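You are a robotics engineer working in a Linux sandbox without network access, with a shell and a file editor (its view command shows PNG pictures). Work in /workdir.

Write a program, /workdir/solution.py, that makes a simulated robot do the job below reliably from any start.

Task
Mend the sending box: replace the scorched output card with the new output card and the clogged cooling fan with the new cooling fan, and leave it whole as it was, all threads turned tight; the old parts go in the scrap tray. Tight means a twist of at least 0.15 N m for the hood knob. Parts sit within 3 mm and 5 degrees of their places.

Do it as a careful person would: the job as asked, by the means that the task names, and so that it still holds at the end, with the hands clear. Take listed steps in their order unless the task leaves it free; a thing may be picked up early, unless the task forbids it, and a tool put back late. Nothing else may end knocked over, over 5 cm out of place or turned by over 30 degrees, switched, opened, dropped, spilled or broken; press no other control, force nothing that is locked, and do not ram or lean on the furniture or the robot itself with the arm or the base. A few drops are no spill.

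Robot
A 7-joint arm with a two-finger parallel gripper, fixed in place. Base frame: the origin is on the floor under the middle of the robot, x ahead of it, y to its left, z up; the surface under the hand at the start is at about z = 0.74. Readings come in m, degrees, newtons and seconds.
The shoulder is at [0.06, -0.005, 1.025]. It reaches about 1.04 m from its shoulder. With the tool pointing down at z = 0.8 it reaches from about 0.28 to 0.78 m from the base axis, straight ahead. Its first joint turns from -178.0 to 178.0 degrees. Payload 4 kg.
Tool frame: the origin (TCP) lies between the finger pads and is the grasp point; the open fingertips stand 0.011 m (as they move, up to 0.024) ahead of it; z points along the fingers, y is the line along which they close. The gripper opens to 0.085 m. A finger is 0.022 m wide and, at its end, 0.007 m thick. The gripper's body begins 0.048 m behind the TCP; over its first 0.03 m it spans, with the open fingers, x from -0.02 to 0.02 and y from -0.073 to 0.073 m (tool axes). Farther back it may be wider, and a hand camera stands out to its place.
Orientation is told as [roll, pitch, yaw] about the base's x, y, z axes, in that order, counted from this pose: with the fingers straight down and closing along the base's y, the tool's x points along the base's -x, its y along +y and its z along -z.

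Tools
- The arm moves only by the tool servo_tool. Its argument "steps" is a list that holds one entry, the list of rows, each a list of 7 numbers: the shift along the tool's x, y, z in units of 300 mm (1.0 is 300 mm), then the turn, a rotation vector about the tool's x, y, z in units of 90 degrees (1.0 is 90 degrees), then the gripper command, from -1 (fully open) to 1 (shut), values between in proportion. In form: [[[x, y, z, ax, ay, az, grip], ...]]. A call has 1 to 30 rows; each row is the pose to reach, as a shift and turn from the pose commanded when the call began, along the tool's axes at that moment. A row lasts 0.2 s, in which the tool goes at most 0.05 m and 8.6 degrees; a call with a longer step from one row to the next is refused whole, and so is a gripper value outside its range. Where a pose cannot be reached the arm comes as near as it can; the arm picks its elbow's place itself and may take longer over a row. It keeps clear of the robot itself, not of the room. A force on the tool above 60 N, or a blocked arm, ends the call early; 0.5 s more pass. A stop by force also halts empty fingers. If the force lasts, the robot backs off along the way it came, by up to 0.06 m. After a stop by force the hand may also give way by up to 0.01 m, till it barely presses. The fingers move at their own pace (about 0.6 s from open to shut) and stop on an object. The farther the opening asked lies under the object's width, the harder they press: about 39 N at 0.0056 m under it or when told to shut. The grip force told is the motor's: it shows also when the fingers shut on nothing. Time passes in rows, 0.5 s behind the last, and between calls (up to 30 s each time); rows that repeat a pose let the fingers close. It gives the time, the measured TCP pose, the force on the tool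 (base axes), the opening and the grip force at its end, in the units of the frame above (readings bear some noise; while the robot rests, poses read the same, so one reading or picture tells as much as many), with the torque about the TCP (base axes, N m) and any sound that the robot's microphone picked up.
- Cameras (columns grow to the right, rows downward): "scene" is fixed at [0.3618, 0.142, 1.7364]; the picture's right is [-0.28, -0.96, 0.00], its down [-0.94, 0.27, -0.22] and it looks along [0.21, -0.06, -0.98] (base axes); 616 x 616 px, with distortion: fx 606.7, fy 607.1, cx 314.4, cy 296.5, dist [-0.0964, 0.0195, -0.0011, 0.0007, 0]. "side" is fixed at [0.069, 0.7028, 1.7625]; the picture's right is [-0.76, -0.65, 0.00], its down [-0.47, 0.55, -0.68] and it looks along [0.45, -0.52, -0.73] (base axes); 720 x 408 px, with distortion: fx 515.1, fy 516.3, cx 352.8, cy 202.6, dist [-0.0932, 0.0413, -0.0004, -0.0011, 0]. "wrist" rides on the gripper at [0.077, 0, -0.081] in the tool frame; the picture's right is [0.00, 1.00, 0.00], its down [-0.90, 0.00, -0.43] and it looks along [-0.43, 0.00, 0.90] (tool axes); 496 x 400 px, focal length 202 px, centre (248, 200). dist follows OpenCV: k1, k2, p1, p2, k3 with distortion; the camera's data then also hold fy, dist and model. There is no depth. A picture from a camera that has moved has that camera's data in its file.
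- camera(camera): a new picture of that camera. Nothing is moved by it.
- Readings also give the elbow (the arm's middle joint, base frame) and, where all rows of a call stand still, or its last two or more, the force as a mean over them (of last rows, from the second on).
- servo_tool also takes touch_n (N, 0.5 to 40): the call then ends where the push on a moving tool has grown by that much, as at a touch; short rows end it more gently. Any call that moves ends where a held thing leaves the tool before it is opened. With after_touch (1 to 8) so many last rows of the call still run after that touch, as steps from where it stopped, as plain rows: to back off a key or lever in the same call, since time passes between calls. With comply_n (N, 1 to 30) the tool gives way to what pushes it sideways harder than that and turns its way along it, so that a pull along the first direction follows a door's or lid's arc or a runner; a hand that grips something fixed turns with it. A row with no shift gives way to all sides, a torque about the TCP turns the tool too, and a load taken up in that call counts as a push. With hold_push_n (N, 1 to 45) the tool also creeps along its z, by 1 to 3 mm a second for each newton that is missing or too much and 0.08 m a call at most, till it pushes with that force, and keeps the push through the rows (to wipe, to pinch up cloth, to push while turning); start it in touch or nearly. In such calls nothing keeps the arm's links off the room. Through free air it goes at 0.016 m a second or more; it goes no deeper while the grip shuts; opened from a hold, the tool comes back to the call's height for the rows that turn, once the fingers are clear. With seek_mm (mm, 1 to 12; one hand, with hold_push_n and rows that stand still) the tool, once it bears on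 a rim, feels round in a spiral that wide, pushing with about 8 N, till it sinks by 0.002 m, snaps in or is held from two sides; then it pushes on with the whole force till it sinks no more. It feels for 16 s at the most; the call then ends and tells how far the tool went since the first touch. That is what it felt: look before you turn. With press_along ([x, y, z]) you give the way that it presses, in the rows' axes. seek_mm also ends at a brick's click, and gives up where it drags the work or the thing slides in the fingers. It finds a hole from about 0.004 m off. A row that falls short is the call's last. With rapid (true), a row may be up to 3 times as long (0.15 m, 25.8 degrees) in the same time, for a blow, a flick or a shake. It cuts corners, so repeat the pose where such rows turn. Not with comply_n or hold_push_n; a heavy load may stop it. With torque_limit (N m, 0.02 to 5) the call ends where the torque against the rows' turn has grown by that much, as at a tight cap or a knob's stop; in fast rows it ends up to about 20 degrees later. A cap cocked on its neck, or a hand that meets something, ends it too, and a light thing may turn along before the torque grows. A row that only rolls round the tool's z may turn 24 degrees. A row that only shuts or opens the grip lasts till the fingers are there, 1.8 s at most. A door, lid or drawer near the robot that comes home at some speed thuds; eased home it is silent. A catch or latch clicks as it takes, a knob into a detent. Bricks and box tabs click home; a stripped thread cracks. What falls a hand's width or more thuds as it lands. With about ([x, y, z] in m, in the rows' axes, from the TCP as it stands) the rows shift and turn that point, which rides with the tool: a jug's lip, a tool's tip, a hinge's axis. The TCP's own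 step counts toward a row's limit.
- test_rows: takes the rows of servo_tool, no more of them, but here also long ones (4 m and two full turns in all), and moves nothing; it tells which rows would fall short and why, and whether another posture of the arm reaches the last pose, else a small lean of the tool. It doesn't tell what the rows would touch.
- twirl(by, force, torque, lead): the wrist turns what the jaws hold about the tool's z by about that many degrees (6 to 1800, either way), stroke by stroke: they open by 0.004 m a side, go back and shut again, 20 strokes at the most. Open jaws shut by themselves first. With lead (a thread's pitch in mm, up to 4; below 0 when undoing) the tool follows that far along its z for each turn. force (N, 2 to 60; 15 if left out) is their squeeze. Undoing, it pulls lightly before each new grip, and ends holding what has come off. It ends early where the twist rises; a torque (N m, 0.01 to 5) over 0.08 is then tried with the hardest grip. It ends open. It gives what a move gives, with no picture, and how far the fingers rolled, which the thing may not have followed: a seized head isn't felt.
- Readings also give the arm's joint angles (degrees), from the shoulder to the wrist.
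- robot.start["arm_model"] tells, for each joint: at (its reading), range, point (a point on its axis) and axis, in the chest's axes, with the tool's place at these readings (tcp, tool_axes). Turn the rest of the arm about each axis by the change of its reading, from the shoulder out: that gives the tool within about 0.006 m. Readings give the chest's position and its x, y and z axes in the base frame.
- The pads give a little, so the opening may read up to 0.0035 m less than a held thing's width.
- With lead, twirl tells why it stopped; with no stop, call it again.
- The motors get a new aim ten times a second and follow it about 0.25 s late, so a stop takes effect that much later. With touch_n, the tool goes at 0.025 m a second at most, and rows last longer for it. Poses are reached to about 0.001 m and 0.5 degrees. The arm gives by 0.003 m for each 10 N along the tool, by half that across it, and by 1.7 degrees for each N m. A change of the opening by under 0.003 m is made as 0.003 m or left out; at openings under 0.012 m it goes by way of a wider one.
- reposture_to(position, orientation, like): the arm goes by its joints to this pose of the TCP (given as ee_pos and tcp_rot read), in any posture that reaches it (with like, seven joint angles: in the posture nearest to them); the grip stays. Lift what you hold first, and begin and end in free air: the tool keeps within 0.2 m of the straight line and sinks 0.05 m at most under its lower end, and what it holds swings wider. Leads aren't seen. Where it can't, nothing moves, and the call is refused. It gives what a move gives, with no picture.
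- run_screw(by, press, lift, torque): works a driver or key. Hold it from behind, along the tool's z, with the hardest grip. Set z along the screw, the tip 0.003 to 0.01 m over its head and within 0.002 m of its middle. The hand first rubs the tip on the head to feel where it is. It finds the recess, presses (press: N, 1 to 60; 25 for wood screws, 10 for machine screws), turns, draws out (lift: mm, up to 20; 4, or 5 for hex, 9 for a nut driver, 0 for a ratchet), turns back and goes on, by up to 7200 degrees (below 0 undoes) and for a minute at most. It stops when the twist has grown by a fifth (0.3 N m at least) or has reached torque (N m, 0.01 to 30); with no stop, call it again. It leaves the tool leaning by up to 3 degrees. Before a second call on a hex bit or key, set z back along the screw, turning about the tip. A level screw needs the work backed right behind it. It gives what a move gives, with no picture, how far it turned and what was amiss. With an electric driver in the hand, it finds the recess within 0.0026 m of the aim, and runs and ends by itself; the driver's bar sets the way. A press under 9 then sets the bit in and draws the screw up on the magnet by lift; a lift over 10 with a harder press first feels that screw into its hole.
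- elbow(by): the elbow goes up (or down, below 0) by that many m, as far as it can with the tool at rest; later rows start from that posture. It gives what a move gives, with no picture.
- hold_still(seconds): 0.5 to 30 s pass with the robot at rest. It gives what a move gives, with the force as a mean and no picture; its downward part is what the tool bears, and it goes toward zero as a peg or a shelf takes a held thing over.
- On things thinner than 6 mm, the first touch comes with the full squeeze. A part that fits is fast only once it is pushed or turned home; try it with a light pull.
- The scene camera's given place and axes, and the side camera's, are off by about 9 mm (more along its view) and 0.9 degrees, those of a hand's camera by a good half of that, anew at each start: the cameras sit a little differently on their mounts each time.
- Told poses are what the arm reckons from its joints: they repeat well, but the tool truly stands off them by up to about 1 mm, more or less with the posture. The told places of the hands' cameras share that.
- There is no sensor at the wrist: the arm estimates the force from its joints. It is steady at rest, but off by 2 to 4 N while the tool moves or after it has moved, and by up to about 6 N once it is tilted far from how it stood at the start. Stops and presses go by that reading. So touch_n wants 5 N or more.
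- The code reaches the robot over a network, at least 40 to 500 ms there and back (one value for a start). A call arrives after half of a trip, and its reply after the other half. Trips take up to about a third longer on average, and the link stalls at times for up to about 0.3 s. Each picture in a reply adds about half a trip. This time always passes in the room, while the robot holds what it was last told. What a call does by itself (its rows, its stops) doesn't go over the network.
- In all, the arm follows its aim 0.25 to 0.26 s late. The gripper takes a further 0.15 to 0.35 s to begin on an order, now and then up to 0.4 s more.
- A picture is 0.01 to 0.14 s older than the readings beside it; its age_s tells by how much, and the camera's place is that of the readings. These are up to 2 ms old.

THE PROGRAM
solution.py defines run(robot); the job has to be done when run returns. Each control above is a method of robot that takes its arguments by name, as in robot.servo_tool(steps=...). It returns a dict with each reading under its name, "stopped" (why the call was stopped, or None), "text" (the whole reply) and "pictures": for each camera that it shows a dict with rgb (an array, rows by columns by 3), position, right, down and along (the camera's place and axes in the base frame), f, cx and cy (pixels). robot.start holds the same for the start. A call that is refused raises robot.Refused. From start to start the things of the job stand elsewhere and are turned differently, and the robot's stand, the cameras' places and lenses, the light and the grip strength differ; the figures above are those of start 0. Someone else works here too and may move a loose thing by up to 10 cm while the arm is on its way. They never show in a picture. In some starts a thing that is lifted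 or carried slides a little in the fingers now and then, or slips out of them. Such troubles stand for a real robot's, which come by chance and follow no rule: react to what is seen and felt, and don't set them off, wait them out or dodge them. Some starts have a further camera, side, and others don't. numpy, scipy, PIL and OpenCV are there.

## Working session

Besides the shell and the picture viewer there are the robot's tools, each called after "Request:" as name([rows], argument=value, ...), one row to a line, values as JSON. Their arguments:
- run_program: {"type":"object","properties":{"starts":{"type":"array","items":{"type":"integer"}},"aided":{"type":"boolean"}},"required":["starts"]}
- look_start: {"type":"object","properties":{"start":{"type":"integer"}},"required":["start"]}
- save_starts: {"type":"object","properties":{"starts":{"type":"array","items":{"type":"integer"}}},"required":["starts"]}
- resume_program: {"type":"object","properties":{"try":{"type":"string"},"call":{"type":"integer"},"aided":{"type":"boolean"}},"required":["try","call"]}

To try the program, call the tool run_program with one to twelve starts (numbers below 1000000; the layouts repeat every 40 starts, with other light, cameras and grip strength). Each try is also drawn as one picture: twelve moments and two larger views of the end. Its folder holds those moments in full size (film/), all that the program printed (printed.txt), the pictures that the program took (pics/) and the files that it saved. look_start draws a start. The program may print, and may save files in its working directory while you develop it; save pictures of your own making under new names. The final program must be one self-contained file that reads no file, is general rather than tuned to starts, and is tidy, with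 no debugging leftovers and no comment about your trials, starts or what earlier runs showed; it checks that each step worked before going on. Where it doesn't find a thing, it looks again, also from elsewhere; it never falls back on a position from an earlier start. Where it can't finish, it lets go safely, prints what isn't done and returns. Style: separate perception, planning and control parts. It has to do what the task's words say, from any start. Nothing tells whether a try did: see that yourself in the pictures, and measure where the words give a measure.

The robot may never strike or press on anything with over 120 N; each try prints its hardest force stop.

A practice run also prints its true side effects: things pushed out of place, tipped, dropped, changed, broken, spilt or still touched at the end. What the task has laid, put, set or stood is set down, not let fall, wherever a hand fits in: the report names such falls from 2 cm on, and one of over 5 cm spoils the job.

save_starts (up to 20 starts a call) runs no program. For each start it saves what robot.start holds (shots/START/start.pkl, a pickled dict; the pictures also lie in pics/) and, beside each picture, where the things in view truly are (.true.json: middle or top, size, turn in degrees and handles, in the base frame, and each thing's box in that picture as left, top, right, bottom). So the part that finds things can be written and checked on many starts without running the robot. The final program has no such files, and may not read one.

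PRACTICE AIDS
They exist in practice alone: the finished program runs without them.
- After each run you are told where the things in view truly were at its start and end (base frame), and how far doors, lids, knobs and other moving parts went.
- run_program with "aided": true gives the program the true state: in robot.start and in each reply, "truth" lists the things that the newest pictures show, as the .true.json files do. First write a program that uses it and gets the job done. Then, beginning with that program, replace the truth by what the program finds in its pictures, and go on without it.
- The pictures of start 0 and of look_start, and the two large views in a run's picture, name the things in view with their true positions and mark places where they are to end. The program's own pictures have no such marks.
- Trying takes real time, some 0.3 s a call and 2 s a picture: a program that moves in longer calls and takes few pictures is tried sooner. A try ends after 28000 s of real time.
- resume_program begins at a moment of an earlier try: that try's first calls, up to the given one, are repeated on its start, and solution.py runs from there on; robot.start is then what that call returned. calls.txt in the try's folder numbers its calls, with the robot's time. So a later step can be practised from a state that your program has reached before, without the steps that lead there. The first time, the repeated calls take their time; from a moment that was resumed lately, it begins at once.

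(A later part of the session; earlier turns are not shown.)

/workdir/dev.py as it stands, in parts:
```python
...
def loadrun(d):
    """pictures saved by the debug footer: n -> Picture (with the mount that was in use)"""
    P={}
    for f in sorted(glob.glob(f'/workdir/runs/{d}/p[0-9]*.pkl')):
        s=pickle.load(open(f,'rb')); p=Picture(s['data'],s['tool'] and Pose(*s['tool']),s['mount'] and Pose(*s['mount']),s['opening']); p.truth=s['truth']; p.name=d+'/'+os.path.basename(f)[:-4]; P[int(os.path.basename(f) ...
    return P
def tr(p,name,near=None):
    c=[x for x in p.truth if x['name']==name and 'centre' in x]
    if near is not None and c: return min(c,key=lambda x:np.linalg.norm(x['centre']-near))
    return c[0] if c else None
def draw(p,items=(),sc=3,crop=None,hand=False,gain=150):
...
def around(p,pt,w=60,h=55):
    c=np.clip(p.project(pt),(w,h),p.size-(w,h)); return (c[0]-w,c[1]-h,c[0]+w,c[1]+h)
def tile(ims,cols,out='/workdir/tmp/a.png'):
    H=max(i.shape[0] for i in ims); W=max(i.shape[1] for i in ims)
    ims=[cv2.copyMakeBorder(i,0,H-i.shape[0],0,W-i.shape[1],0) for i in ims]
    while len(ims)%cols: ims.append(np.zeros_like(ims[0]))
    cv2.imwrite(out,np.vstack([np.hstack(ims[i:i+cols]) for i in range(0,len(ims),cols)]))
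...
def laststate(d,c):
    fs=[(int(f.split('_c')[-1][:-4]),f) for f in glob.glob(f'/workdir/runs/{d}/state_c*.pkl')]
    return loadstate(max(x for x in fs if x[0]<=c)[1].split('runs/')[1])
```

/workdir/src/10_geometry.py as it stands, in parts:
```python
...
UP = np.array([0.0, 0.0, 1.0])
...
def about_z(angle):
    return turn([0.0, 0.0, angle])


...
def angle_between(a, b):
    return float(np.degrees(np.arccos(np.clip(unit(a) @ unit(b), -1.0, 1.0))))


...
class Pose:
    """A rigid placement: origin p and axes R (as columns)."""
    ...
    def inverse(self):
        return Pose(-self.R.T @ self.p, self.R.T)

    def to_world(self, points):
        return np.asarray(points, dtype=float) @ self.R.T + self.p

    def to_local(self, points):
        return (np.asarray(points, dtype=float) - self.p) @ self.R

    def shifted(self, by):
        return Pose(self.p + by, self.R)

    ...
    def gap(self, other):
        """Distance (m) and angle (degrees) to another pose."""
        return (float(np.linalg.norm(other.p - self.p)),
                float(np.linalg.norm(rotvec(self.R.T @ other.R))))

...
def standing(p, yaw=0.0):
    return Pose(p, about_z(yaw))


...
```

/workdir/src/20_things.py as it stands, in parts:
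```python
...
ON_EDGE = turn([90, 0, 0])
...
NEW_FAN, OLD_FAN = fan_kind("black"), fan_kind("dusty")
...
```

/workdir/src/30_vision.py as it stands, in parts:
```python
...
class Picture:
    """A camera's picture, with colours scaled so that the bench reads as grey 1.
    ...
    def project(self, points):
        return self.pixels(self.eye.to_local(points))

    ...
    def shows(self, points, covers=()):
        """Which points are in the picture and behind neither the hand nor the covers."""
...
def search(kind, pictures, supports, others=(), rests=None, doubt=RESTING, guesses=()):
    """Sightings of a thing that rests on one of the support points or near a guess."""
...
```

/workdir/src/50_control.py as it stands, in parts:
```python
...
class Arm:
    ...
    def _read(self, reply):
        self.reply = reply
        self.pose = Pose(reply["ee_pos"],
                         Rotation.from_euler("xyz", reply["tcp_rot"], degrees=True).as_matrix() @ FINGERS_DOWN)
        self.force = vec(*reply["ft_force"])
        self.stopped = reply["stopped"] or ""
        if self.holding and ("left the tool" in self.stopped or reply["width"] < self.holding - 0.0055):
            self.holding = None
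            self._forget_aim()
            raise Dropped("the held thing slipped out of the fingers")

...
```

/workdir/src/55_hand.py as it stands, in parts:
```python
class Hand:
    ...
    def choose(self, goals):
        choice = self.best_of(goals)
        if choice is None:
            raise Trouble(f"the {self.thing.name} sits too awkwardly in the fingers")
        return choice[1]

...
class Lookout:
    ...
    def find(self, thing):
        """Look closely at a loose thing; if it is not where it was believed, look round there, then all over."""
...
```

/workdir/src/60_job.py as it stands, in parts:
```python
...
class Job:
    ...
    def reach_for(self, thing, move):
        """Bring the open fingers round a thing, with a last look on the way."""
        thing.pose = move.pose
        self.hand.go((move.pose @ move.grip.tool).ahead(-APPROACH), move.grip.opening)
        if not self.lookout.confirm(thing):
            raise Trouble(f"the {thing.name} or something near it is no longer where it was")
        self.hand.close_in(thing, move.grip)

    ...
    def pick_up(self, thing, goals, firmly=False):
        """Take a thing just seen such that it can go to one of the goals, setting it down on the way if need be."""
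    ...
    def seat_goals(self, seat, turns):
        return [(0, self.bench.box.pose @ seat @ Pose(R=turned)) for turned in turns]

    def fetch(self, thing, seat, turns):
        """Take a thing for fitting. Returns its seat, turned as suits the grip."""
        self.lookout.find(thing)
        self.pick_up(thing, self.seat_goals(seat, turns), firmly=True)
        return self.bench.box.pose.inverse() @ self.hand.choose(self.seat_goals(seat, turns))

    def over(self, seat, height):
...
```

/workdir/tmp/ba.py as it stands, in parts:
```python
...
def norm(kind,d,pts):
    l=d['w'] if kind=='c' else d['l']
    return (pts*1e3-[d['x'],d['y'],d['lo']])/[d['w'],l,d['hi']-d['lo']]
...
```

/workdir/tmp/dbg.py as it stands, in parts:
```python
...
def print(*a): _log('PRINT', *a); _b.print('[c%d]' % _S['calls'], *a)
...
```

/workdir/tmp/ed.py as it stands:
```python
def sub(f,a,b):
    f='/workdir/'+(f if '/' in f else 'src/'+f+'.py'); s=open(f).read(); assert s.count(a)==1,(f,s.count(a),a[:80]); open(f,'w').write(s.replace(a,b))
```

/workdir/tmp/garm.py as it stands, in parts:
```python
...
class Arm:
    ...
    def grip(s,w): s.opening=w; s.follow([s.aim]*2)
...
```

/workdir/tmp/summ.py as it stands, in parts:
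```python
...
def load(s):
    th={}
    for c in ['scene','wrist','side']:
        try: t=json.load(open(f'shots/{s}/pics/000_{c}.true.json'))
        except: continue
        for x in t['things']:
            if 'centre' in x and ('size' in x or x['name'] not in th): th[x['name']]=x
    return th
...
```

Request:
run_program(starts=[100,101,102,103,104,105,106,107,108,109,110,111], aided=false)

```text
start 100: the program ran to its end; ended at 806 s after 202 calls; force stops 0; side effects: none; picture: runs/044_start100/film.png
truly, at the start (base frame, m): cooling fan middle [0.711, 0.168, 0.765], turned 97.0 degrees; sending box hood middle [0.575, -0.02, 0.787], turned -90.0 degrees; output card middle [0.594, 0.17, 0.766], turned -68.0 degrees; hood knob middle [0.575, -0.02, 0.835], turned -90.0 degrees; scrap tray top [0.58, -0.255, 0.744], turned -90.0 degrees; spares holder middle [0.593, 0.17, 0.751], turned -68.0 degrees; sending box middle [0.575, -0.02, 0.788], turned -90.0 degrees
truly, at the end (base frame, m): cooling fan middle [0.575, -0.081, 0.78], turned -90.0 degrees; sending box hood middle [0.576, -0.019, 0.787], turned -91.0 degrees; output card middle [0.55, 0.027, 0.779], turned 90.0 degrees; hood knob middle [0.576, -0.019, 0.835], turned 82.0 degrees; scorched output card middle [0.619, -0.256, 0.747], turned -180.0 degrees; clogged cooling fan middle [0.543, -0.256, 0.769], turned 0.0 degrees; scrap tray top [0.58, -0.255, 0.744], turned -90.0 degrees; sending box middle [0.576, -0.019, 0.788], turned -90.0 degrees; module puller middle [0.71, -0.04, 0.772], turned 180.0 degrees; spares holder middle [0.594, 0.17, 0.751], turned -68.0 degrees; sending box leaflet middle [0.859, 0.062, 0.873], turned -88.0 degrees; scrap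 tray middle [0.58, -0.255, 0.755], turned -90.0 degrees
The box is mended.

start 101: the program ran to its end; ended at 847 s after 213 calls; force stops 0; side effects: none; picture: runs/044_start101/film.png
truly, at the start (base frame, m): cooling fan middle [0.47, 0.189, 0.765], turned 39.0 degrees; sending box hood middle [0.625, 0.03, 0.787], turned -90.0 degrees; output card middle [0.718, 0.236, 0.766], turned -119.0 degrees; hood knob middle [0.625, 0.03, 0.835], turned -90.0 degrees; scrap tray top [0.63, -0.205, 0.744], turned -90.0 degrees; scrap tray middle [0.63, -0.205, 0.755], turned -90.0 degrees; sending box middle [0.625, 0.03, 0.788], turned -90.0 degrees
truly, at the end (base frame, m): cooling fan middle [0.624, -0.032, 0.78], turned -90.0 degrees; sending box hood middle [0.624, 0.029, 0.787], turned -90.0 degrees; output card middle [0.598, 0.076, 0.779], turned -90.0 degrees; hood knob middle [0.624, 0.03, 0.835], turned 63.0 degrees; scorched output card middle [0.667, -0.206, 0.747], turned -180.0 degrees; clogged cooling fan middle [0.593, -0.205, 0.769], turned 0.0 degrees; scrap tray top [0.63, -0.205, 0.744], turned -90.0 degrees; sending box middle [0.624, 0.03, 0.788], turned -90.0 degrees; module puller middle [0.76, 0.01, 0.772], turned 180.0 degrees; spares holder middle [0.718, 0.236, 0.751], turned -119.0 degrees; scrap tray middle [0.63, -0.205, 0.755], turned -90.0 degrees; sending box leaflet middle [0.949, 0.092, 0.873], turned -84.0 degrees
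The box is mended.

start 102: the program ran to its end; ended at 843 s after 208 calls; force stops 0; side effects: none; picture: runs/044_start102/film.png
truly, at the start (base frame, m): cooling fan middle [0.537, 0.105, 0.765], turned 100.0 degrees; sending box hood middle [0.675, 0.08, 0.787], turned -90.0 degrees; output card middle [0.756, 0.291, 0.766], turned -61.0 degrees; hood knob middle [0.675, 0.08, 0.835], turned -90.0 degrees; scrap tray top [0.68, -0.155, 0.744], turned -90.0 degrees; sending box middle [0.675, 0.08, 0.788], turned -90.0 degrees
truly, at the end (base frame, m): cooling fan middle [0.674, 0.018, 0.78], turned 90.0 degrees; sending box hood middle [0.674, 0.08, 0.787], turned -90.0 degrees; output card middle [0.648, 0.125, 0.779], turned -90.0 degrees; hood knob middle [0.674, 0.08, 0.835], turned -78.0 degrees; scorched output card middle [0.718, -0.155, 0.747], turned 180.0 degrees; clogged cooling fan middle [0.643, -0.155, 0.769], turned 180.0 degrees; scrap tray top [0.68, -0.155, 0.744], turned -90.0 degrees; sending box middle [0.674, 0.08, 0.788], turned -90.0 degrees; module puller middle [0.81, 0.06, 0.772], turned 180.0 degrees; spares holder middle [0.755, 0.29, 0.751], turned -61.0 degrees; scrap tray middle [0.68, -0.155, 0.755], turned -90.0 degrees; sending box leaflet middle [0.986, 0.093, 0.873], turned -98.0 degrees
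The box is mended.

start 103: the program ran to its end; ended at 844 s after 210 calls; force stops 0; side effects: none; picture: runs/044_start103/film.png
truly, at the start (base frame, m): cooling fan middle [0.539, 0.315, 0.765], turned -47.0 degrees; sending box hood middle [0.675, 0.08, 0.787], turned -90.0 degrees; output card middle [0.748, 0.34, 0.766], turned -124.0 degrees; hood knob middle [0.675, 0.08, 0.835], turned -90.0 degrees; scrap tray top [0.68, -0.155, 0.744], turned -90.0 degrees; sending box middle [0.675, 0.08, 0.788], turned -90.0 degrees
truly, at the end (base frame, m): cooling fan middle [0.676, 0.018, 0.78], turned 90.0 degrees; sending box hood middle [0.676, 0.08, 0.787], turned -90.0 degrees; output card middle [0.649, 0.126, 0.779], turned -91.0 degrees; hood knob middle [0.675, 0.08, 0.835], turned 53.0 degrees; scorched output card middle [0.718, -0.156, 0.747], turned 180.0 degrees; clogged cooling fan middle [0.643, -0.155, 0.769], turned -180.0 degrees; scrap tray top [0.68, -0.155, 0.744], turned -90.0 degrees; sending box middle [0.675, 0.08, 0.788], turned -90.0 degrees; module puller middle [0.81, 0.06, 0.772], turned 180.0 degrees; scrap tray middle [0.68, -0.155, 0.755], turned -90.0 degrees; spares holder middle [0.748, 0.339, 0.751], turned -124.0 degrees; sending box leaflet middle [1.011, 0.113, 0.873], turned -88.0 degrees
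The box is mended.

start 104: the program ran to its end; ended at 833 s after 209 calls; force stops 0; side effects: none; picture: runs/044_start104/film.png
truly, at the start (base frame, m): cooling fan middle [0.405, 0.157, 0.765], turned 145.0 degrees; sending box hood middle [0.575, 0.03, 0.787], turned -90.0 degrees; output card middle [0.69, 0.237, 0.766], turned -89.0 degrees; hood knob middle [0.575, 0.03, 0.835], turned -90.0 degrees; scrap tray top [0.58, -0.205, 0.744], turned -90.0 degrees; sending box middle [0.575, 0.03, 0.788], turned -90.0 degrees; module puller middle [0.71, 0.01, 0.772], turned 180.0 degrees; scrap tray middle [0.58, -0.205, 0.755], turned -90.0 degrees; spares holder middle [0.689, 0.237, 0.751], turned -89.0 degrees
truly, at the end (base frame, m): cooling fan middle [0.576, -0.032, 0.78], turned 90.0 degrees; sending box hood middle [0.575, 0.031, 0.787], turned -90.0 degrees; output card middle [0.548, 0.076, 0.779], turned -90.0 degrees; hood knob middle [0.575, 0.03, 0.835], turned 71.0 degrees; scorched output card middle [0.619, -0.207, 0.747], turned -180.0 degrees; clogged cooling fan middle [0.543, -0.205, 0.769], turned 0.0 degrees; scrap tray top [0.58, -0.205, 0.744], turned -90.0 degrees; sending box middle [0.575, 0.03, 0.788], turned -90.0 degrees; module puller middle [0.71, 0.01, 0.772], turned 180.0 degrees; sending box leaflet middle [0.855, 0.027, 0.873], turned -86.0 degrees; spares holder middle [0.69, 0.237, 0.751], turned -89.0 degrees; scrap tray middle [0.58, -0.205, 0.755], turned -90.0 degrees
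The box is mended.

start 105: the program ran to its end; ended at 857 s after 219 calls; force stops 0; side effects: none; picture: runs/044_start105/film.png
truly, at the start (base frame, m): cooling fan middle [0.733, 0.126, 0.765], turned -114.0 degrees; sending box hood middle [0.725, -0.02, 0.787], turned -90.0 degrees; output card middle [0.667, 0.207, 0.766], turned -83.0 degrees; hood knob middle [0.725, -0.02, 0.835], turned -90.0 degrees; scrap tray top [0.73, -0.255, 0.744], turned -90.0 degrees
truly, at the end (base frame, m): cooling fan middle [0.725, -0.082, 0.78], turned 90.0 degrees; sending box hood middle [0.725, -0.02, 0.787], turned -89.0 degrees; output card middle [0.698, 0.026, 0.779], turned -89.0 degrees; hood knob middle [0.724, -0.02, 0.835], turned -106.0 degrees; scorched output card middle [0.769, -0.255, 0.747], turned 180.0 degrees; clogged cooling fan middle [0.694, -0.255, 0.769], turned 0.0 degrees; scrap tray top [0.73, -0.255, 0.744], turned -90.0 degrees; sending box middle [0.724, -0.02, 0.788], turned -89.0 degrees; module puller middle [0.86, -0.04, 0.772], turned 180.0 degrees; spares holder middle [0.667, 0.207, 0.751], turned -83.0 degrees; scrap tray middle [0.73, -0.255, 0.755], turned -90.0 degrees; sending box leaflet middle [1.03, 0.007, 0.873], turned -81.0 degrees
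The box is mended.

start 106: the program ran to its end; ended at 829 s after 207 calls; force stops 0; side effects: none; picture: runs/044_start106/film.png
truly, at the start (base frame, m): cooling fan middle [0.508, -0.057, 0.765], turned -102.0 degrees; sending box hood middle [0.625, -0.07, 0.787], turned -90.0 degrees; output card middle [0.539, 0.16, 0.766], turned -100.0 degrees; hood knob middle [0.625, -0.07, 0.835], turned -90.0 degrees; scrap tray top [0.63, -0.305, 0.744], turned -90.0 degrees; spares holder middle [0.538, 0.16, 0.751], turned -100.0 degrees; sending box middle [0.625, -0.07, 0.788], turned -90.0 degrees; module puller middle [0.76, -0.09, 0.772], turned 180.0 degrees
truly, at the end (base frame, m): cooling fan middle [0.625, -0.132, 0.78], turned 90.0 degrees; sending box hood middle [0.625, -0.07, 0.787], turned -90.0 degrees; output card middle [0.599, -0.023, 0.779], turned 90.0 degrees; hood knob middle [0.625, -0.07, 0.835], turned 50.0 degrees; scorched output card middle [0.668, -0.305, 0.747], turned 0.0 degrees; clogged cooling fan middle [0.592, -0.305, 0.769], turned 0.0 degrees; scrap tray top [0.63, -0.305, 0.744], turned -90.0 degrees; sending box middle [0.625, -0.07, 0.788], turned -90.0 degrees; module puller middle [0.76, -0.09, 0.772], turned 180.0 degrees; sending box leaflet middle [0.914, -0.107, 0.873], turned -92.0 degrees; scrap tray middle [0.63, -0.305, 0.755], turned -90.0 degrees; spares holder middle [0.539, 0.16, 0.751], turned -100.0 degrees
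The box is mended.

start 107: the program ran to its end; ended at 857 s after 217 calls; force stops 0; side effects: none; picture: runs/044_start107/film.png
truly, at the start (base frame, m): cooling fan middle [0.631, 0.297, 0.765], turned 74.0 degrees; sending box hood middle [0.625, 0.08, 0.787], turned -90.0 degrees; output card middle [0.736, 0.261, 0.766], turned -121.0 degrees; hood knob middle [0.625, 0.08, 0.835], turned -90.0 degrees; scrap tray top [0.63, -0.155, 0.744], turned -90.0 degrees; sending box middle [0.625, 0.08, 0.788], turned -90.0 degrees; scrap tray middle [0.63, -0.155, 0.755], turned -90.0 degrees; module puller middle [0.76, 0.06, 0.772], turned 180.0 degrees
truly, at the end (base frame, m): cooling fan middle [0.625, 0.018, 0.78], turned 91.0 degrees; sending box hood middle [0.624, 0.08, 0.787], turned -89.0 degrees; output card middle [0.597, 0.126, 0.779], turned -89.0 degrees; hood knob middle [0.624, 0.08, 0.835], turned -137.0 degrees; scorched output card middle [0.669, -0.155, 0.747], turned -180.0 degrees; clogged cooling fan middle [0.592, -0.155, 0.769], turned 180.0 degrees; scrap tray top [0.63, -0.155, 0.744], turned -90.0 degrees; sending box middle [0.624, 0.08, 0.788], turned -89.0 degrees; module puller middle [0.76, 0.06, 0.772], turned 180.0 degrees; spares holder middle [0.736, 0.261, 0.751], turned -120.0 degrees; scrap tray middle [0.63, -0.155, 0.755], turned -90.0 degrees; sending box leaflet middle [0.924, 0.011, 0.873], turned -96.0 degrees
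The box is mended.

start 108: the program ran to its end; ended at 862 s after 216 calls; force stops 0; side effects: none; picture: runs/044_start108/film.png
truly, at the start (base frame, m): cooling fan middle [0.772, 0.378, 0.765], turned 45.0 degrees; sending box hood middle [0.625, 0.08, 0.787], turned -90.0 degrees; output card middle [0.567, 0.244, 0.766], turned -111.0 degrees; hood knob middle [0.625, 0.08, 0.835], turned -90.0 degrees; scrap tray top [0.63, -0.155, 0.744], turned -90.0 degrees; sending box middle [0.625, 0.08, 0.788], turned -90.0 degrees; spares holder middle [0.567, 0.245, 0.751], turned -111.0 degrees; module puller middle [0.76, 0.06, 0.772], turned 180.0 degrees; scrap tray middle [0.63, -0.155, 0.755], turned -90.0 degrees
truly, at the end (base frame, m): cooling fan middle [0.625, 0.018, 0.78], turned 91.0 degrees; sending box hood middle [0.625, 0.08, 0.787], turned -89.0 degrees; output card middle [0.598, 0.126, 0.779], turned -90.0 degrees; hood knob middle [0.624, 0.08, 0.835], turned -140.0 degrees; scorched output card middle [0.669, -0.156, 0.747], turned 180.0 degrees; clogged cooling fan middle [0.593, -0.155, 0.769], turned 180.0 degrees; scrap tray top [0.63, -0.155, 0.744], turned -90.0 degrees; sending box middle [0.624, 0.08, 0.788], turned -89.0 degrees; module puller middle [0.76, 0.06, 0.772], turned 180.0 degrees; spares holder middle [0.568, 0.244, 0.751], turned -111.0 degrees; sending box leaflet middle [0.906, 0.069, 0.873], turned -94.0 degrees; scrap tray middle [0.63, -0.155, 0.755], turned -90.0 degrees
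The box is mended.

start 109: the program ran to its end; ended at 918 s after 214 calls; force stops 0; side effects: none; picture: runs/044_start109/film.png
truly, at the start (base frame, m): cooling fan middle [0.73, 0.138, 0.765], turned -137.0 degrees; sending box hood middle [0.725, -0.02, 0.787], turned -90.0 degrees; output card middle [0.827, 0.205, 0.766], turned -82.0 degrees; hood knob middle [0.725, -0.02, 0.835], turned -90.0 degrees; scrap tray top [0.73, -0.255, 0.744], turned -90.0 degrees
truly, at the end (base frame, m): cooling fan middle [0.725, -0.083, 0.78], turned 91.0 degrees; sending box hood middle [0.725, -0.021, 0.787], turned -89.0 degrees; output card middle [0.698, 0.026, 0.779], turned -89.0 degrees; hood knob middle [0.724, -0.02, 0.835], turned -110.0 degrees; scorched output card middle [0.769, -0.257, 0.747], turned 179.0 degrees; clogged cooling fan middle [0.692, -0.256, 0.769], turned 0.0 degrees; scrap tray top [0.73, -0.255, 0.744], turned -90.0 degrees; sending box middle [0.724, -0.02, 0.788], turned -89.0 degrees; module puller middle [0.86, -0.04, 0.772], turned 180.0 degrees; scrap tray middle [0.73, -0.255, 0.755], turned -90.0 degrees; spares holder middle [0.827, 0.204, 0.751], turned -83.0 degrees; sending box leaflet middle [1.042, -0.014, 0.873], turned -83.0 degrees
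The box is mended.

start 110: the program ran to its end; ended at 853 s after 210 calls; force stops 0; side effects: none; picture: runs/044_start110/film.png
truly, at the start (base frame, m): cooling fan middle [0.666, 0.333, 0.765], turned 75.0 degrees; sending box hood middle [0.725, 0.08, 0.787], turned -90.0 degrees; output card middle [0.869, 0.272, 0.766], turned -90.0 degrees; hood knob middle [0.725, 0.08, 0.835], turned -90.0 degrees; scrap tray top [0.73, -0.155, 0.744], turned -90.0 degrees
truly, at the end (base frame, m): cooling fan middle [0.725, 0.018, 0.78], turned 90.0 degrees; sending box hood middle [0.725, 0.08, 0.787], turned -90.0 degrees; output card middle [0.699, 0.126, 0.778], turned -90.0 degrees; hood knob middle [0.725, 0.08, 0.835], turned 68.0 degrees; scorched output card middle [0.769, -0.155, 0.747], turned 179.0 degrees; clogged cooling fan middle [0.693, -0.155, 0.769], turned -180.0 degrees; scrap tray top [0.73, -0.155, 0.744], turned -90.0 degrees; sending box middle [0.725, 0.08, 0.788], turned -90.0 degrees; module puller middle [0.86, 0.06, 0.772], turned 180.0 degrees; scrap tray middle [0.73, -0.155, 0.755], turned -90.0 degrees; spares holder middle [0.869, 0.272, 0.751], turned -90.0 degrees; sending box leaflet middle [1.048, 0.064, 0.873], turned -83.0 degrees
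The box is mended.

start 111: the program ran to its end; ended at 851 s after 206 calls; force stops 0; side effects: none; picture: runs/044_start111/film.png
truly, at the start (base frame, m): cooling fan middle [0.417, 0.168, 0.765], turned 141.0 degrees; sending box hood middle [0.575, -0.02, 0.787], turned -90.0 degrees; output card middle [0.553, 0.17, 0.766], turned -103.0 degrees; hood knob middle [0.575, -0.02, 0.835], turned -90.0 degrees; scrap tray top [0.58, -0.255, 0.744], turned -90.0 degrees; sending box middle [0.575, -0.02, 0.788], turned -90.0 degrees; scrap tray middle [0.58, -0.255, 0.755], turned -90.0 degrees; module puller middle [0.71, -0.04, 0.772], turned 180.0 degrees
truly, at the end (base frame, m): cooling fan middle [0.575, -0.082, 0.78], turned 90.0 degrees; sending box hood middle [0.575, -0.021, 0.787], turned -90.0 degrees; output card middle [0.548, 0.025, 0.779], turned -90.0 degrees; hood knob middle [0.574, -0.02, 0.835], turned 65.0 degrees; scorched output card middle [0.617, -0.259, 0.747], turned -180.0 degrees; clogged cooling fan middle [0.542, -0.255, 0.769], turned 0.0 degrees; scrap tray top [0.58, -0.255, 0.744], turned -90.0 degrees; sending box middle [0.574, -0.02, 0.788], turned -90.0 degrees; module puller middle [0.71, -0.04, 0.772], turned 180.0 degrees; spares holder middle [0.553, 0.17, 0.751], turned -103.0 degrees; sending box leaflet middle [0.873, -0.085, 0.873], turned -87.0 degrees; scrap tray middle [0.58, -0.255, 0.755], turned -90.0 degrees
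The box is mended.
```

```bash
cd /workdir; ls runs/044_start110 runs/044_start110/film; tail -12 runs/044_start110/calls.txt; grep -h "twirl\|fit_knob" runs/033_start66/log.txt | tail -9 | cut -c1-330
```

```text
runs/044_start110:
calls.txt
film
film.png
pics
printed.txt
solution.py

runs/044_start110/film:
00_0s.png
01_14s.png
02_34s.png
03_52s.png
04_258s.png
05_305s.png
06_361s.png
07_424s.png
08_503s.png
09_560s.png
10_695s.png
11_853s.png
199 633.1 s servo_tool
200 695.3 s twirl
201 755.0 s twirl
202 818.8 s twirl
203 841.8 s twirl
204 843.1 s servo_tool
205 845.1 s servo_tool
206 846.4 s servo_tool
207 846.6 s camera
208 850.4 s servo_tool
209 850.5 s camera
210 852.5 s servo_tool
c207 t768 fit_knob>twirl [0.6252, -0.07, 0.8576] [0.5, -0.4, -21.4] F [0.9, 0.1, -0.9] w 0.0418 0.1 q 47.3 68.0 -167.2 fingers rolled: 720.0 | strokes: 5
c208 t830 fit_knob>twirl [0.6253, -0.07, 0.8579] [-0.5, 0.8, 143.1] F [1.6, -2.0, -1.1] w 0.0425 0.1 q 7.5 58.9 -25.2 fingers rolled: 541.0 | strokes: 6 | stopped: the twist at the wrist rose to the torque asked for
c209 t842 fit_knob>twirl [0.6255, -0.0701, 0.858] [-0.3, 0.8, 140.4] F [0.5, -2.6, -0.1] w 0.0412 0.0 q 8.4 59.1 -27.7 fingers rolled: 1.0 | strokes: 2 | stopped: the twist at the wrist rose to the torque asked for
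c210 t843 fit_knob>let_go>set_opening [0.6255, -0.0701, 0.858] [-0.3, 0.8, 140.4] F [0.6, -2.6, -0.1] w 0.0505 0.1 q 8.4 59.1 -27.7 
c211 t845 fit_knob>let_go [0.6246, -0.0698, 0.903] [-0.3, 0.8, 140.4] F [0.9, -0.6, -0.3] w 0.0505 0.0 q 8.7 65.2 -28.1 
c212 t847 fit_knob>check_seated>find_box>look_from>go [0.628, -0.071, 0.9099] [-0.2, 0.0, 123.5] F [1.4, -0.5, -1.2] w 0.0853 0.1 q 12.8 68.1 -42.7 
c213 PIC 62 fit_knob>check_seated>find_box>look_from
c214 t850 fit_knob>check_seated>find_box>look_from>go [0.6275, -0.0699, 0.9098] [-0.1, -0.3, -136.8] F [0.9, -1.8, -0.8] w 0.0853 0.0 q -11.3 68.7 44.6 
c215 PIC 63 fit_knob>check_seated>find_box>look_from
```

View /workdir/runs/044_start110/film.png

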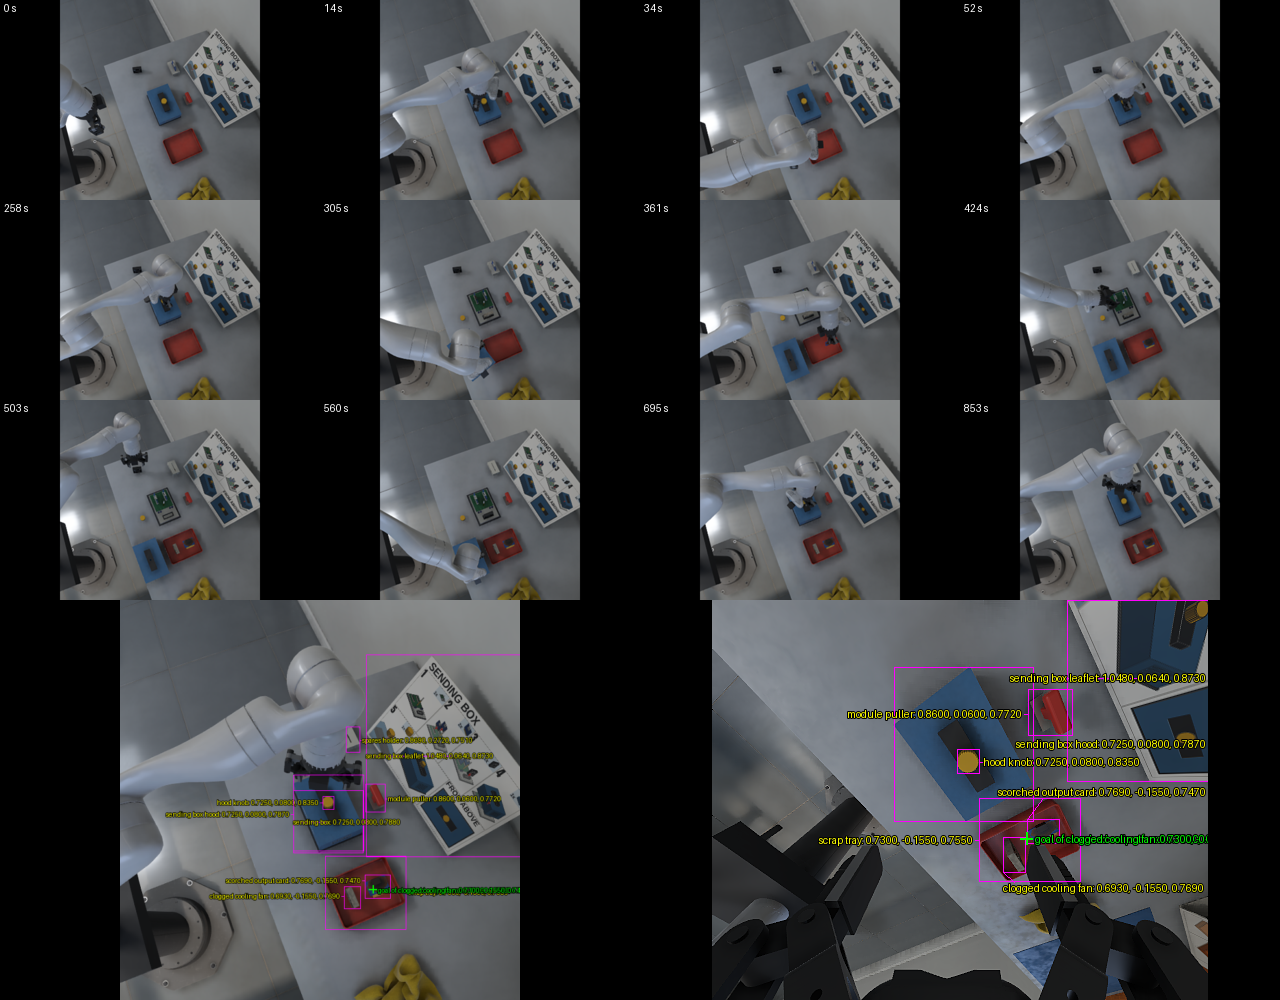

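```bash
cd /workdir && cat > tmp/q.py <<'E'
from dev import *
def face(p,pose,u,v,half,gain):
    g=np.linspace(-half,half,240); U,V=np.meshgrid(g,-g)
    pts=pose.p+U[...,None]*u+V[...,None]*v
    px=p.project(pts.reshape(-1,3)).reshape(240,240,2).astype(np.float32)
    im=cv2.remap(p.rgb,px,None,cv2.INTER_CUBIC)
    im=np.ascontiguousarray(np.clip(im[:,:,::-1]*gain,0,255).astype(np.uint8)); cv2.putText(im,p.name[4:],(2,12),0,.4,(0,255,255),1); return im
ims=[]
P=loadrun('039_start86')
up=standing((.4856,.196,.765),81)
for n in (75,80,81,86):
    p=P[n]; s=np.sign(up.to_local(p.eye.p)[1]); print(n,s,tr(p,'cooling fan'))
    ims.append(face(p,up.shifted(up.R[:,1]*s*.007),-s*up.R[:,0],UP,.03,520))
fl=standing((.5333,.0639,.7548),92.8)
for n in (92,93,95,98):
    p=P[n]; print(n,tr(p,'cooling fan')); ims.append(face(p,fl,fl.R[:,0],fl.R[:,1],.03,520))
for run in ('033_start66','033_start64'):
    P=loadrun(run); b,_,_=laststate(run,60); c=b.new_card.pose
    for s in (1,-1):
        best=max((p for p in P.values() if p.tool is not None and int(p.name[-3:])<27 and p.shows(c.p[None])[0]),key=lambda p:s*c.to_local(p.eye.p)[0]/np.linalg.norm(p.eye.p-c.p)**3)
        ims.append(face(best,c,s*c.R[:,1],UP,.035,200))
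tile(ims,4)
E
./py tmp/q.py
```

```text
75 -1.0 {'name': 'cooling fan', 'centre': [0.485, 0.197, 0.765], 'size': [0.015, 0.05, 0.05], 'yaw': -8.0, 'tilt': 0, 'foot_top_z': [0.74, 0.79]}
80 1.0 {'name': 'cooling fan', 'centre': [0.487, 0.196, 0.765], 'size': [0.015, 0.05, 0.05], 'yaw': -9.0, 'tilt': 0, 'foot_top_z': [0.74, 0.79]}
81 -1.0 {'name': 'cooling fan', 'centre': [0.487, 0.196, 0.765], 'size': [0.015, 0.05, 0.05], 'yaw': -9.0, 'tilt': 0, 'foot_top_z': [0.74, 0.79]}
86 -1.0 {'name': 'cooling fan', 'centre': [0.487, 0.196, 0.765], 'size': [0.015, 0.05, 0.05], 'yaw': -9.0, 'tilt': 0, 'foot_top_z': [0.74, 0.79]}
92 {'name': 'cooling fan', 'centre': [0.534, 0.063, 0.747], 'size': [0.015, 0.05, 0.05], 'yaw': 93.0, 'tilt': 90, 'foot_top_z': [0.74, 0.755]}
93 {'name': 'cooling fan', 'centre': [0.534, 0.063, 0.747], 'size': [0.015, 0.05, 0.05], 'yaw': 93.0, 'tilt': 90, 'foot_top_z': [0.74, 0.755]}
95 {'name': 'cooling fan', 'centre': [0.534, 0.063, 0.747], 'size': [0.015, 0.05, 0.05], 'yaw': 93.0, 'tilt': 90, 'foot_top_z': [0.74, 0.755]}
98 {'name': 'cooling fan', 'centre': [0.534, 0.063, 0.747], 'size': [0.015, 0.05, 0.05], 'yaw': 93.0, 'tilt': 90, 'foot_top_z': [0.74, 0.755]}
```

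View /workdir/tmp/a.png

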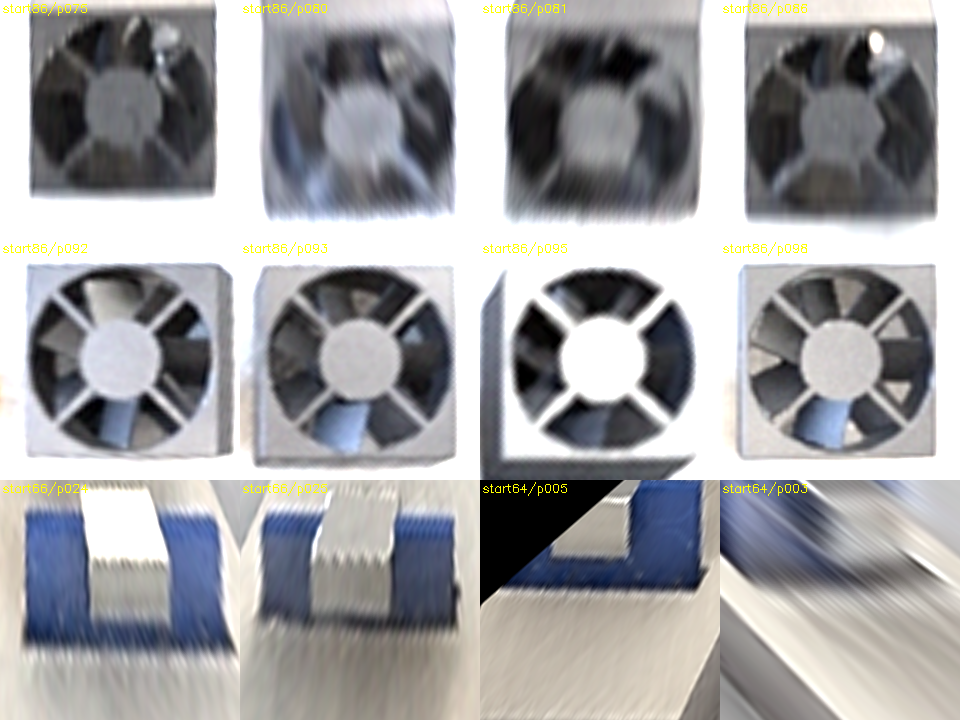

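```bash
cd /workdir && for d in runs/0{26,27,33,34,39,44}_start*; do s=$(grep -h "slipped\|no longer\|did not\|not \|met " $d/printed.txt | sed 's/^\[c[0-9]*\] //; s/the held thing slipped out of the fingers/SLIP/; s/ or something near it is no longer where it was/ MOVED/' | sort | uniq -c | awk '{$1=$1};1' | cut -c1-70 | head -4 | tr '\n' ';'); [ -n "$s" ] && echo "$(basename $d): $s"; done; grep -c . /dev/null; ls -d runs/0{26,27,33,34,39,44}_start* | wc -l
```

```text
026_start44: 1 screw the hood knob on tight: the hood knob is no longer where it wa;
026_start46: 1 take off the hood: SLIP;
027_start42: 1 Giving up: could not draw the hand clear.;1 Giving up: could not fit the new card. Not done: fit the new card; p;
027_start51: 1 Giving up: could not screw the hood knob on tight. Not done: screw t;6 screw the hood knob on tight: the knob is not tight;
027_start57: 1 Giving up: could not put the scorched card in the scrap tray. Not do;
027_start69: 1 screw the hood knob on tight: the hood knob is no longer where it wa;
027_start70: 1 screw the hood knob on tight: the hood knob does not sit in its plac;1 screw the hood knob on tight: the hood knob is no longer where it wa;
027_start72: 1 fit the new fan: SLIP;
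027_start74: 1 fit the new fan: SLIP;1 screw the hood knob on tight: SLIP;1 screw the hood knob on tight: the hood knob does not sit in its plac;1 screw the hood knob on tight: the hood knob is no longer where it wa;
033_start55: 1 put the clogged fan in the scrap tray: SLIP;
033_start63: 1 fit the new fan: the new fan does not sit in its place;
033_start64: 1 screw the hood knob on tight: SLIP;1 take off the hood knob: SLIP;
033_start66: 1 put the hood back: the hood MOVED;
034_start41: 1 Giving up: could not screw the hood knob on tight. Not done: screw t;5 screw the hood knob on tight: the knob did not slide onto the post;
034_start71: 1 Giving up: the hood is not to be found. Not done: put the hood back;;
039_start76: 1 take off the hood: SLIP;
039_start77: 1 Giving up: could not fit the new card. Not done: fit the new card; p;5 The new card did not go in.;1 fit the new card: SLIP;
039_start78: 1 Giving up: could not put the scorched card in the scrap tray. Not do;1 put the scorched card in the scrap tray: the scorched card MOVED;
039_start83: 1 Giving up: could not fit the new card. Not done: fit the new card; p;1 fit the new card: the new card MOVED;1 put the scorched card in the scrap tray: SLIP;
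039_start86: 1 Giving up: could not fit the new fan. Not done: fit the new fan; put;3 fit the new fan: SLIP;3 fit the new fan: the new fan MOVED;
0
54
```

```bash
cd /workdir && grep -n "search NEW_FAN.*t90.0 score 0.[89]" runs/*/log.txt | cut -c1-120 | awk -F: '{print $1}' | uniq -c; cat > tmp/t_blade.py <<'E'
from dev import *
import re
def ring(p,pose,radii=np.arange(.013,.0215,.002),n=112):
    a=np.arange(n)*2*np.pi/n
    pts=np.array([[ (r*np.sin(t),0,r*np.cos(t)) for t in a] for r in radii])
    px=p.project(pose.to_world(pts.reshape(-1,3))).reshape(len(radii),n,2).astype(np.float32)
    return a,cv2.remap(p.rgb.mean(axis=2),px,None,cv2.INTER_LINEAR)
def flats(run):
    out=[];pics=[]
    for l in open(f'/workdir/runs/{run}/log.txt'):
        if ' PIC ' in l and 'inspect' in l: pics.append(int(l.split()[2]))
        m=re.search(r'search NEW_FAN \[ *([-\d.]+) +([-\d.]+) +([-\d.]+) *\] y([-\d.]+) t90.0 score 0.[89]',l)
        if m and pics: last=(Pose(np.array([float(m[i]) for i in (1,2,3)])/1e3,about_z(float(m[4]))@ON_EDGE),list(pics))
        elif m: last=None
        if 'plan_move new fan' in l or 'plan_move new' in l and pics:
            if 'last' in dir() and last: out.append(last)
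            last=None; pics=[]
        if '===' in l: pics=[]
    return out
if __name__=='__main__':
  ims=[]
  for run in sys.argv[1:]:
    P=loadrun(run)
    for pose,ns in flats(run):
        print(run,pose.p,round(pose.yaw),tr(P[ns[-1]],'cooling fan'))
        for n in ns+[ns[-1]+1]:
            p=P[n]; a,v=ring(p,pose); v=np.log(v+.05).mean(axis=0); h=np.abs(np.fft.rfft(v))[1:13]/len(a); c=np.sum(v*np.exp(-7j*a))/len(a)
            print('  ',n,'view',round(angle_between(p.eye.p-pose.p,UP)),'d %.2f'%np.linalg.norm(p.eye.p-pose.p),'amp %.3f phase %.0f'%(abs(c),np.degrees(np.angle(c))),(h*100).round().astype(int))
E
./py tmp/t_blade.py 039_start86 027_start72 027_start74
```

```text
      3 runs/039_start86/log.txt
039_start86 [0.533 0.064 0.748] 93 {'name': 'cooling fan', 'centre': [0.534, 0.063, 0.747], 'size': [0.015, 0.05, 0.05], 'yaw': 93.0, 'tilt': 90, 'foot_top_z': [0.74, 0.755]}
   92 view 23 d 0.20 amp 0.137 phase 31 [ 9 12  2  3  5  7 14  2  7  4  8  2]
   93 view 23 d 0.20 amp 0.098 phase -26 [ 6 11  5  2  6  6 10  2  5  4  1  1]
   94 view 41 d 0.26 amp 0.046 phase -17 [9 2 4 3 1 2 5 2 1 2 2 1]
   95 view 41 d 0.26 amp 0.070 phase 59 [ 9 21  6  3  4 15  7 10  5  6  3  4]
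   96 view 41 d 0.26 amp 0.072 phase 75 [10 17  3  3  5 10  7  7  0  0  4  1]
   97 view 41 d 0.26 amp 0.052 phase 62 [8 4 4 6 2 1 5 2 6 2 3 3]
   98 view 14 d 0.17 amp 0.142 phase -59 [ 7  2  7  2  4  7 14  5  4  3  2  3]
```

```bash
cd /workdir && for r in 027_start72 027_start74 033_start63; do python3 - $r <<'E'
import pickle,glob,sys
seen=[]
for f in sorted(glob.glob(f'/workdir/runs/{sys.argv[1]}/p[0-9]*.pkl')):
    s=pickle.load(open(f,'rb')); t=[t for t in s['truth'] or [] if t['name']=='cooling fan' and 'centre' in t]
    if t and (not seen or seen[-1][1:]!=(t[0]['centre'],t[0].get('tilt'),t[0]['yaw'])): seen.append((f[-7:-4],t[0]['centre'],t[0].get('tilt'),t[0]['yaw']))
print(sys.argv[1],seen)
E
done; grep -l "INJECT drop new fan" runs/*/log.txt
```

```text
027_start72 [('001', [0.837, 0.278, 0.765], 0, -143.0), ('052', [0.841, 0.272, 0.765], 0, -144.0), ('059', [0.724, 0.019, 0.824], 1, -90.0), ('060', [0.725, 0.019, 0.799], 0, -89.0), ('061', [0.725, 0.018, 0.78], 0, -89.0)]
027_start74 [('001', [0.663, 0.266, 0.765], 0, 65.0), ('041', [0.685, 0.241, 0.765], 90, -5.0), ('048', [0.675, -0.083, 0.825], 90, -88.0), ('049', [0.674, -0.083, 0.8], 90, -89.0), ('050', [0.675, -0.082, 0.78], 90, -89.0)]
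033_start63 [('001', [0.539, 0.315, 0.765], 0, -47.0), ('044', [0.674, 0.019, 0.825], 0, 90.0), ('045', [0.532, 0.148, 0.807], 1, 90.0), ('046', [0.675, 0.015, 0.809], 14, 90.0), ('047', [0.676, -0.024, 0.756], 110, -91.0), ('060', [0.536, 0.148, 0.765], 180, 180.0), ('063', [0.675, 0.018, 0.825], 180, -90.0), ('064', [0.533, 0.148, 0.807], 180, -90.0), ('065', [0.675, 0.013, 0.8], 167, -90.0), ('066', [0.675, 0.018, 0.78], 180, -90.0), ('074', [0.675, 0.018, 0.825], 180, -90.0), ('075', [0.532, 0.148, 0.807], 180, -90.0), ('076', [0.675, 0.013, 0.805], 165, -90.0), ('077', [0.675, 0.012, 0.789], 165, -90.0), ('085', [0.675, 0.013, 0.787], 168, -90.0), ('091', [0.674, 0.013, 0.787], 168, -90.0), ('092', [0.674, 0.018, 0.78], 180, -90.0)]
runs/029_start45/log.txt
runs/039_start79/log.txt
runs/039_start85/log.txt
```

```bash
cd /workdir && cat > tmp/e.py <<'E'
exec(open('/workdir/tmp/ed.py').read())
sub('60_job','''        """Take a thing for fitting. Returns its seat, turned as suits the grip."""
        self.lookout.find(thing)
        self.pick_up(thing, self.seat_goals(seat, turns), firmly=True)
        return self.bench.box.pose.inverse() @ self.hand.choose(self.seat_goals(seat, turns))
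''','''        """Take a thing for fitting. Returns its seat, the way round that suits the grip and turns the thing least."""
        self.lookout.find(thing)
        self.pick_up(thing, self.seat_goals(seat, turns), firmly=True)
        goals = [(0.2 * goal.gap(thing.last)[1], goal) for _, goal in self.seat_goals(seat, turns)]
        return self.bench.box.pose.inverse() @ self.hand.choose(goals)
''')
E
python3 tmp/e.py
cat > tmp/q.py <<'E'
from dev import *
ims=[]
for run,n in (('033_start63',45),('033_start63',64),('033_start63',75),('027_start74',48),('027_start72',59),('039_start86',98)):
    s=pickle.load(open(f'/workdir/runs/{run}/p{n:03d}.pkl','rb')); p=Picture(s['data'],Pose(*s['tool']),Pose(*s['mount']),s['opening']); p.truth=s['truth']
    t=tr(p,'cooling fan'); p.name=f"{run[4:]} {n} tilt {t['tilt']}"
    ims.append(draw(p,sc=4,crop=around(p,np.array(t['centre']),52,42),gain=330))
tile(ims,3)
E
./py tmp/q.py
```

```text
(no output)
```

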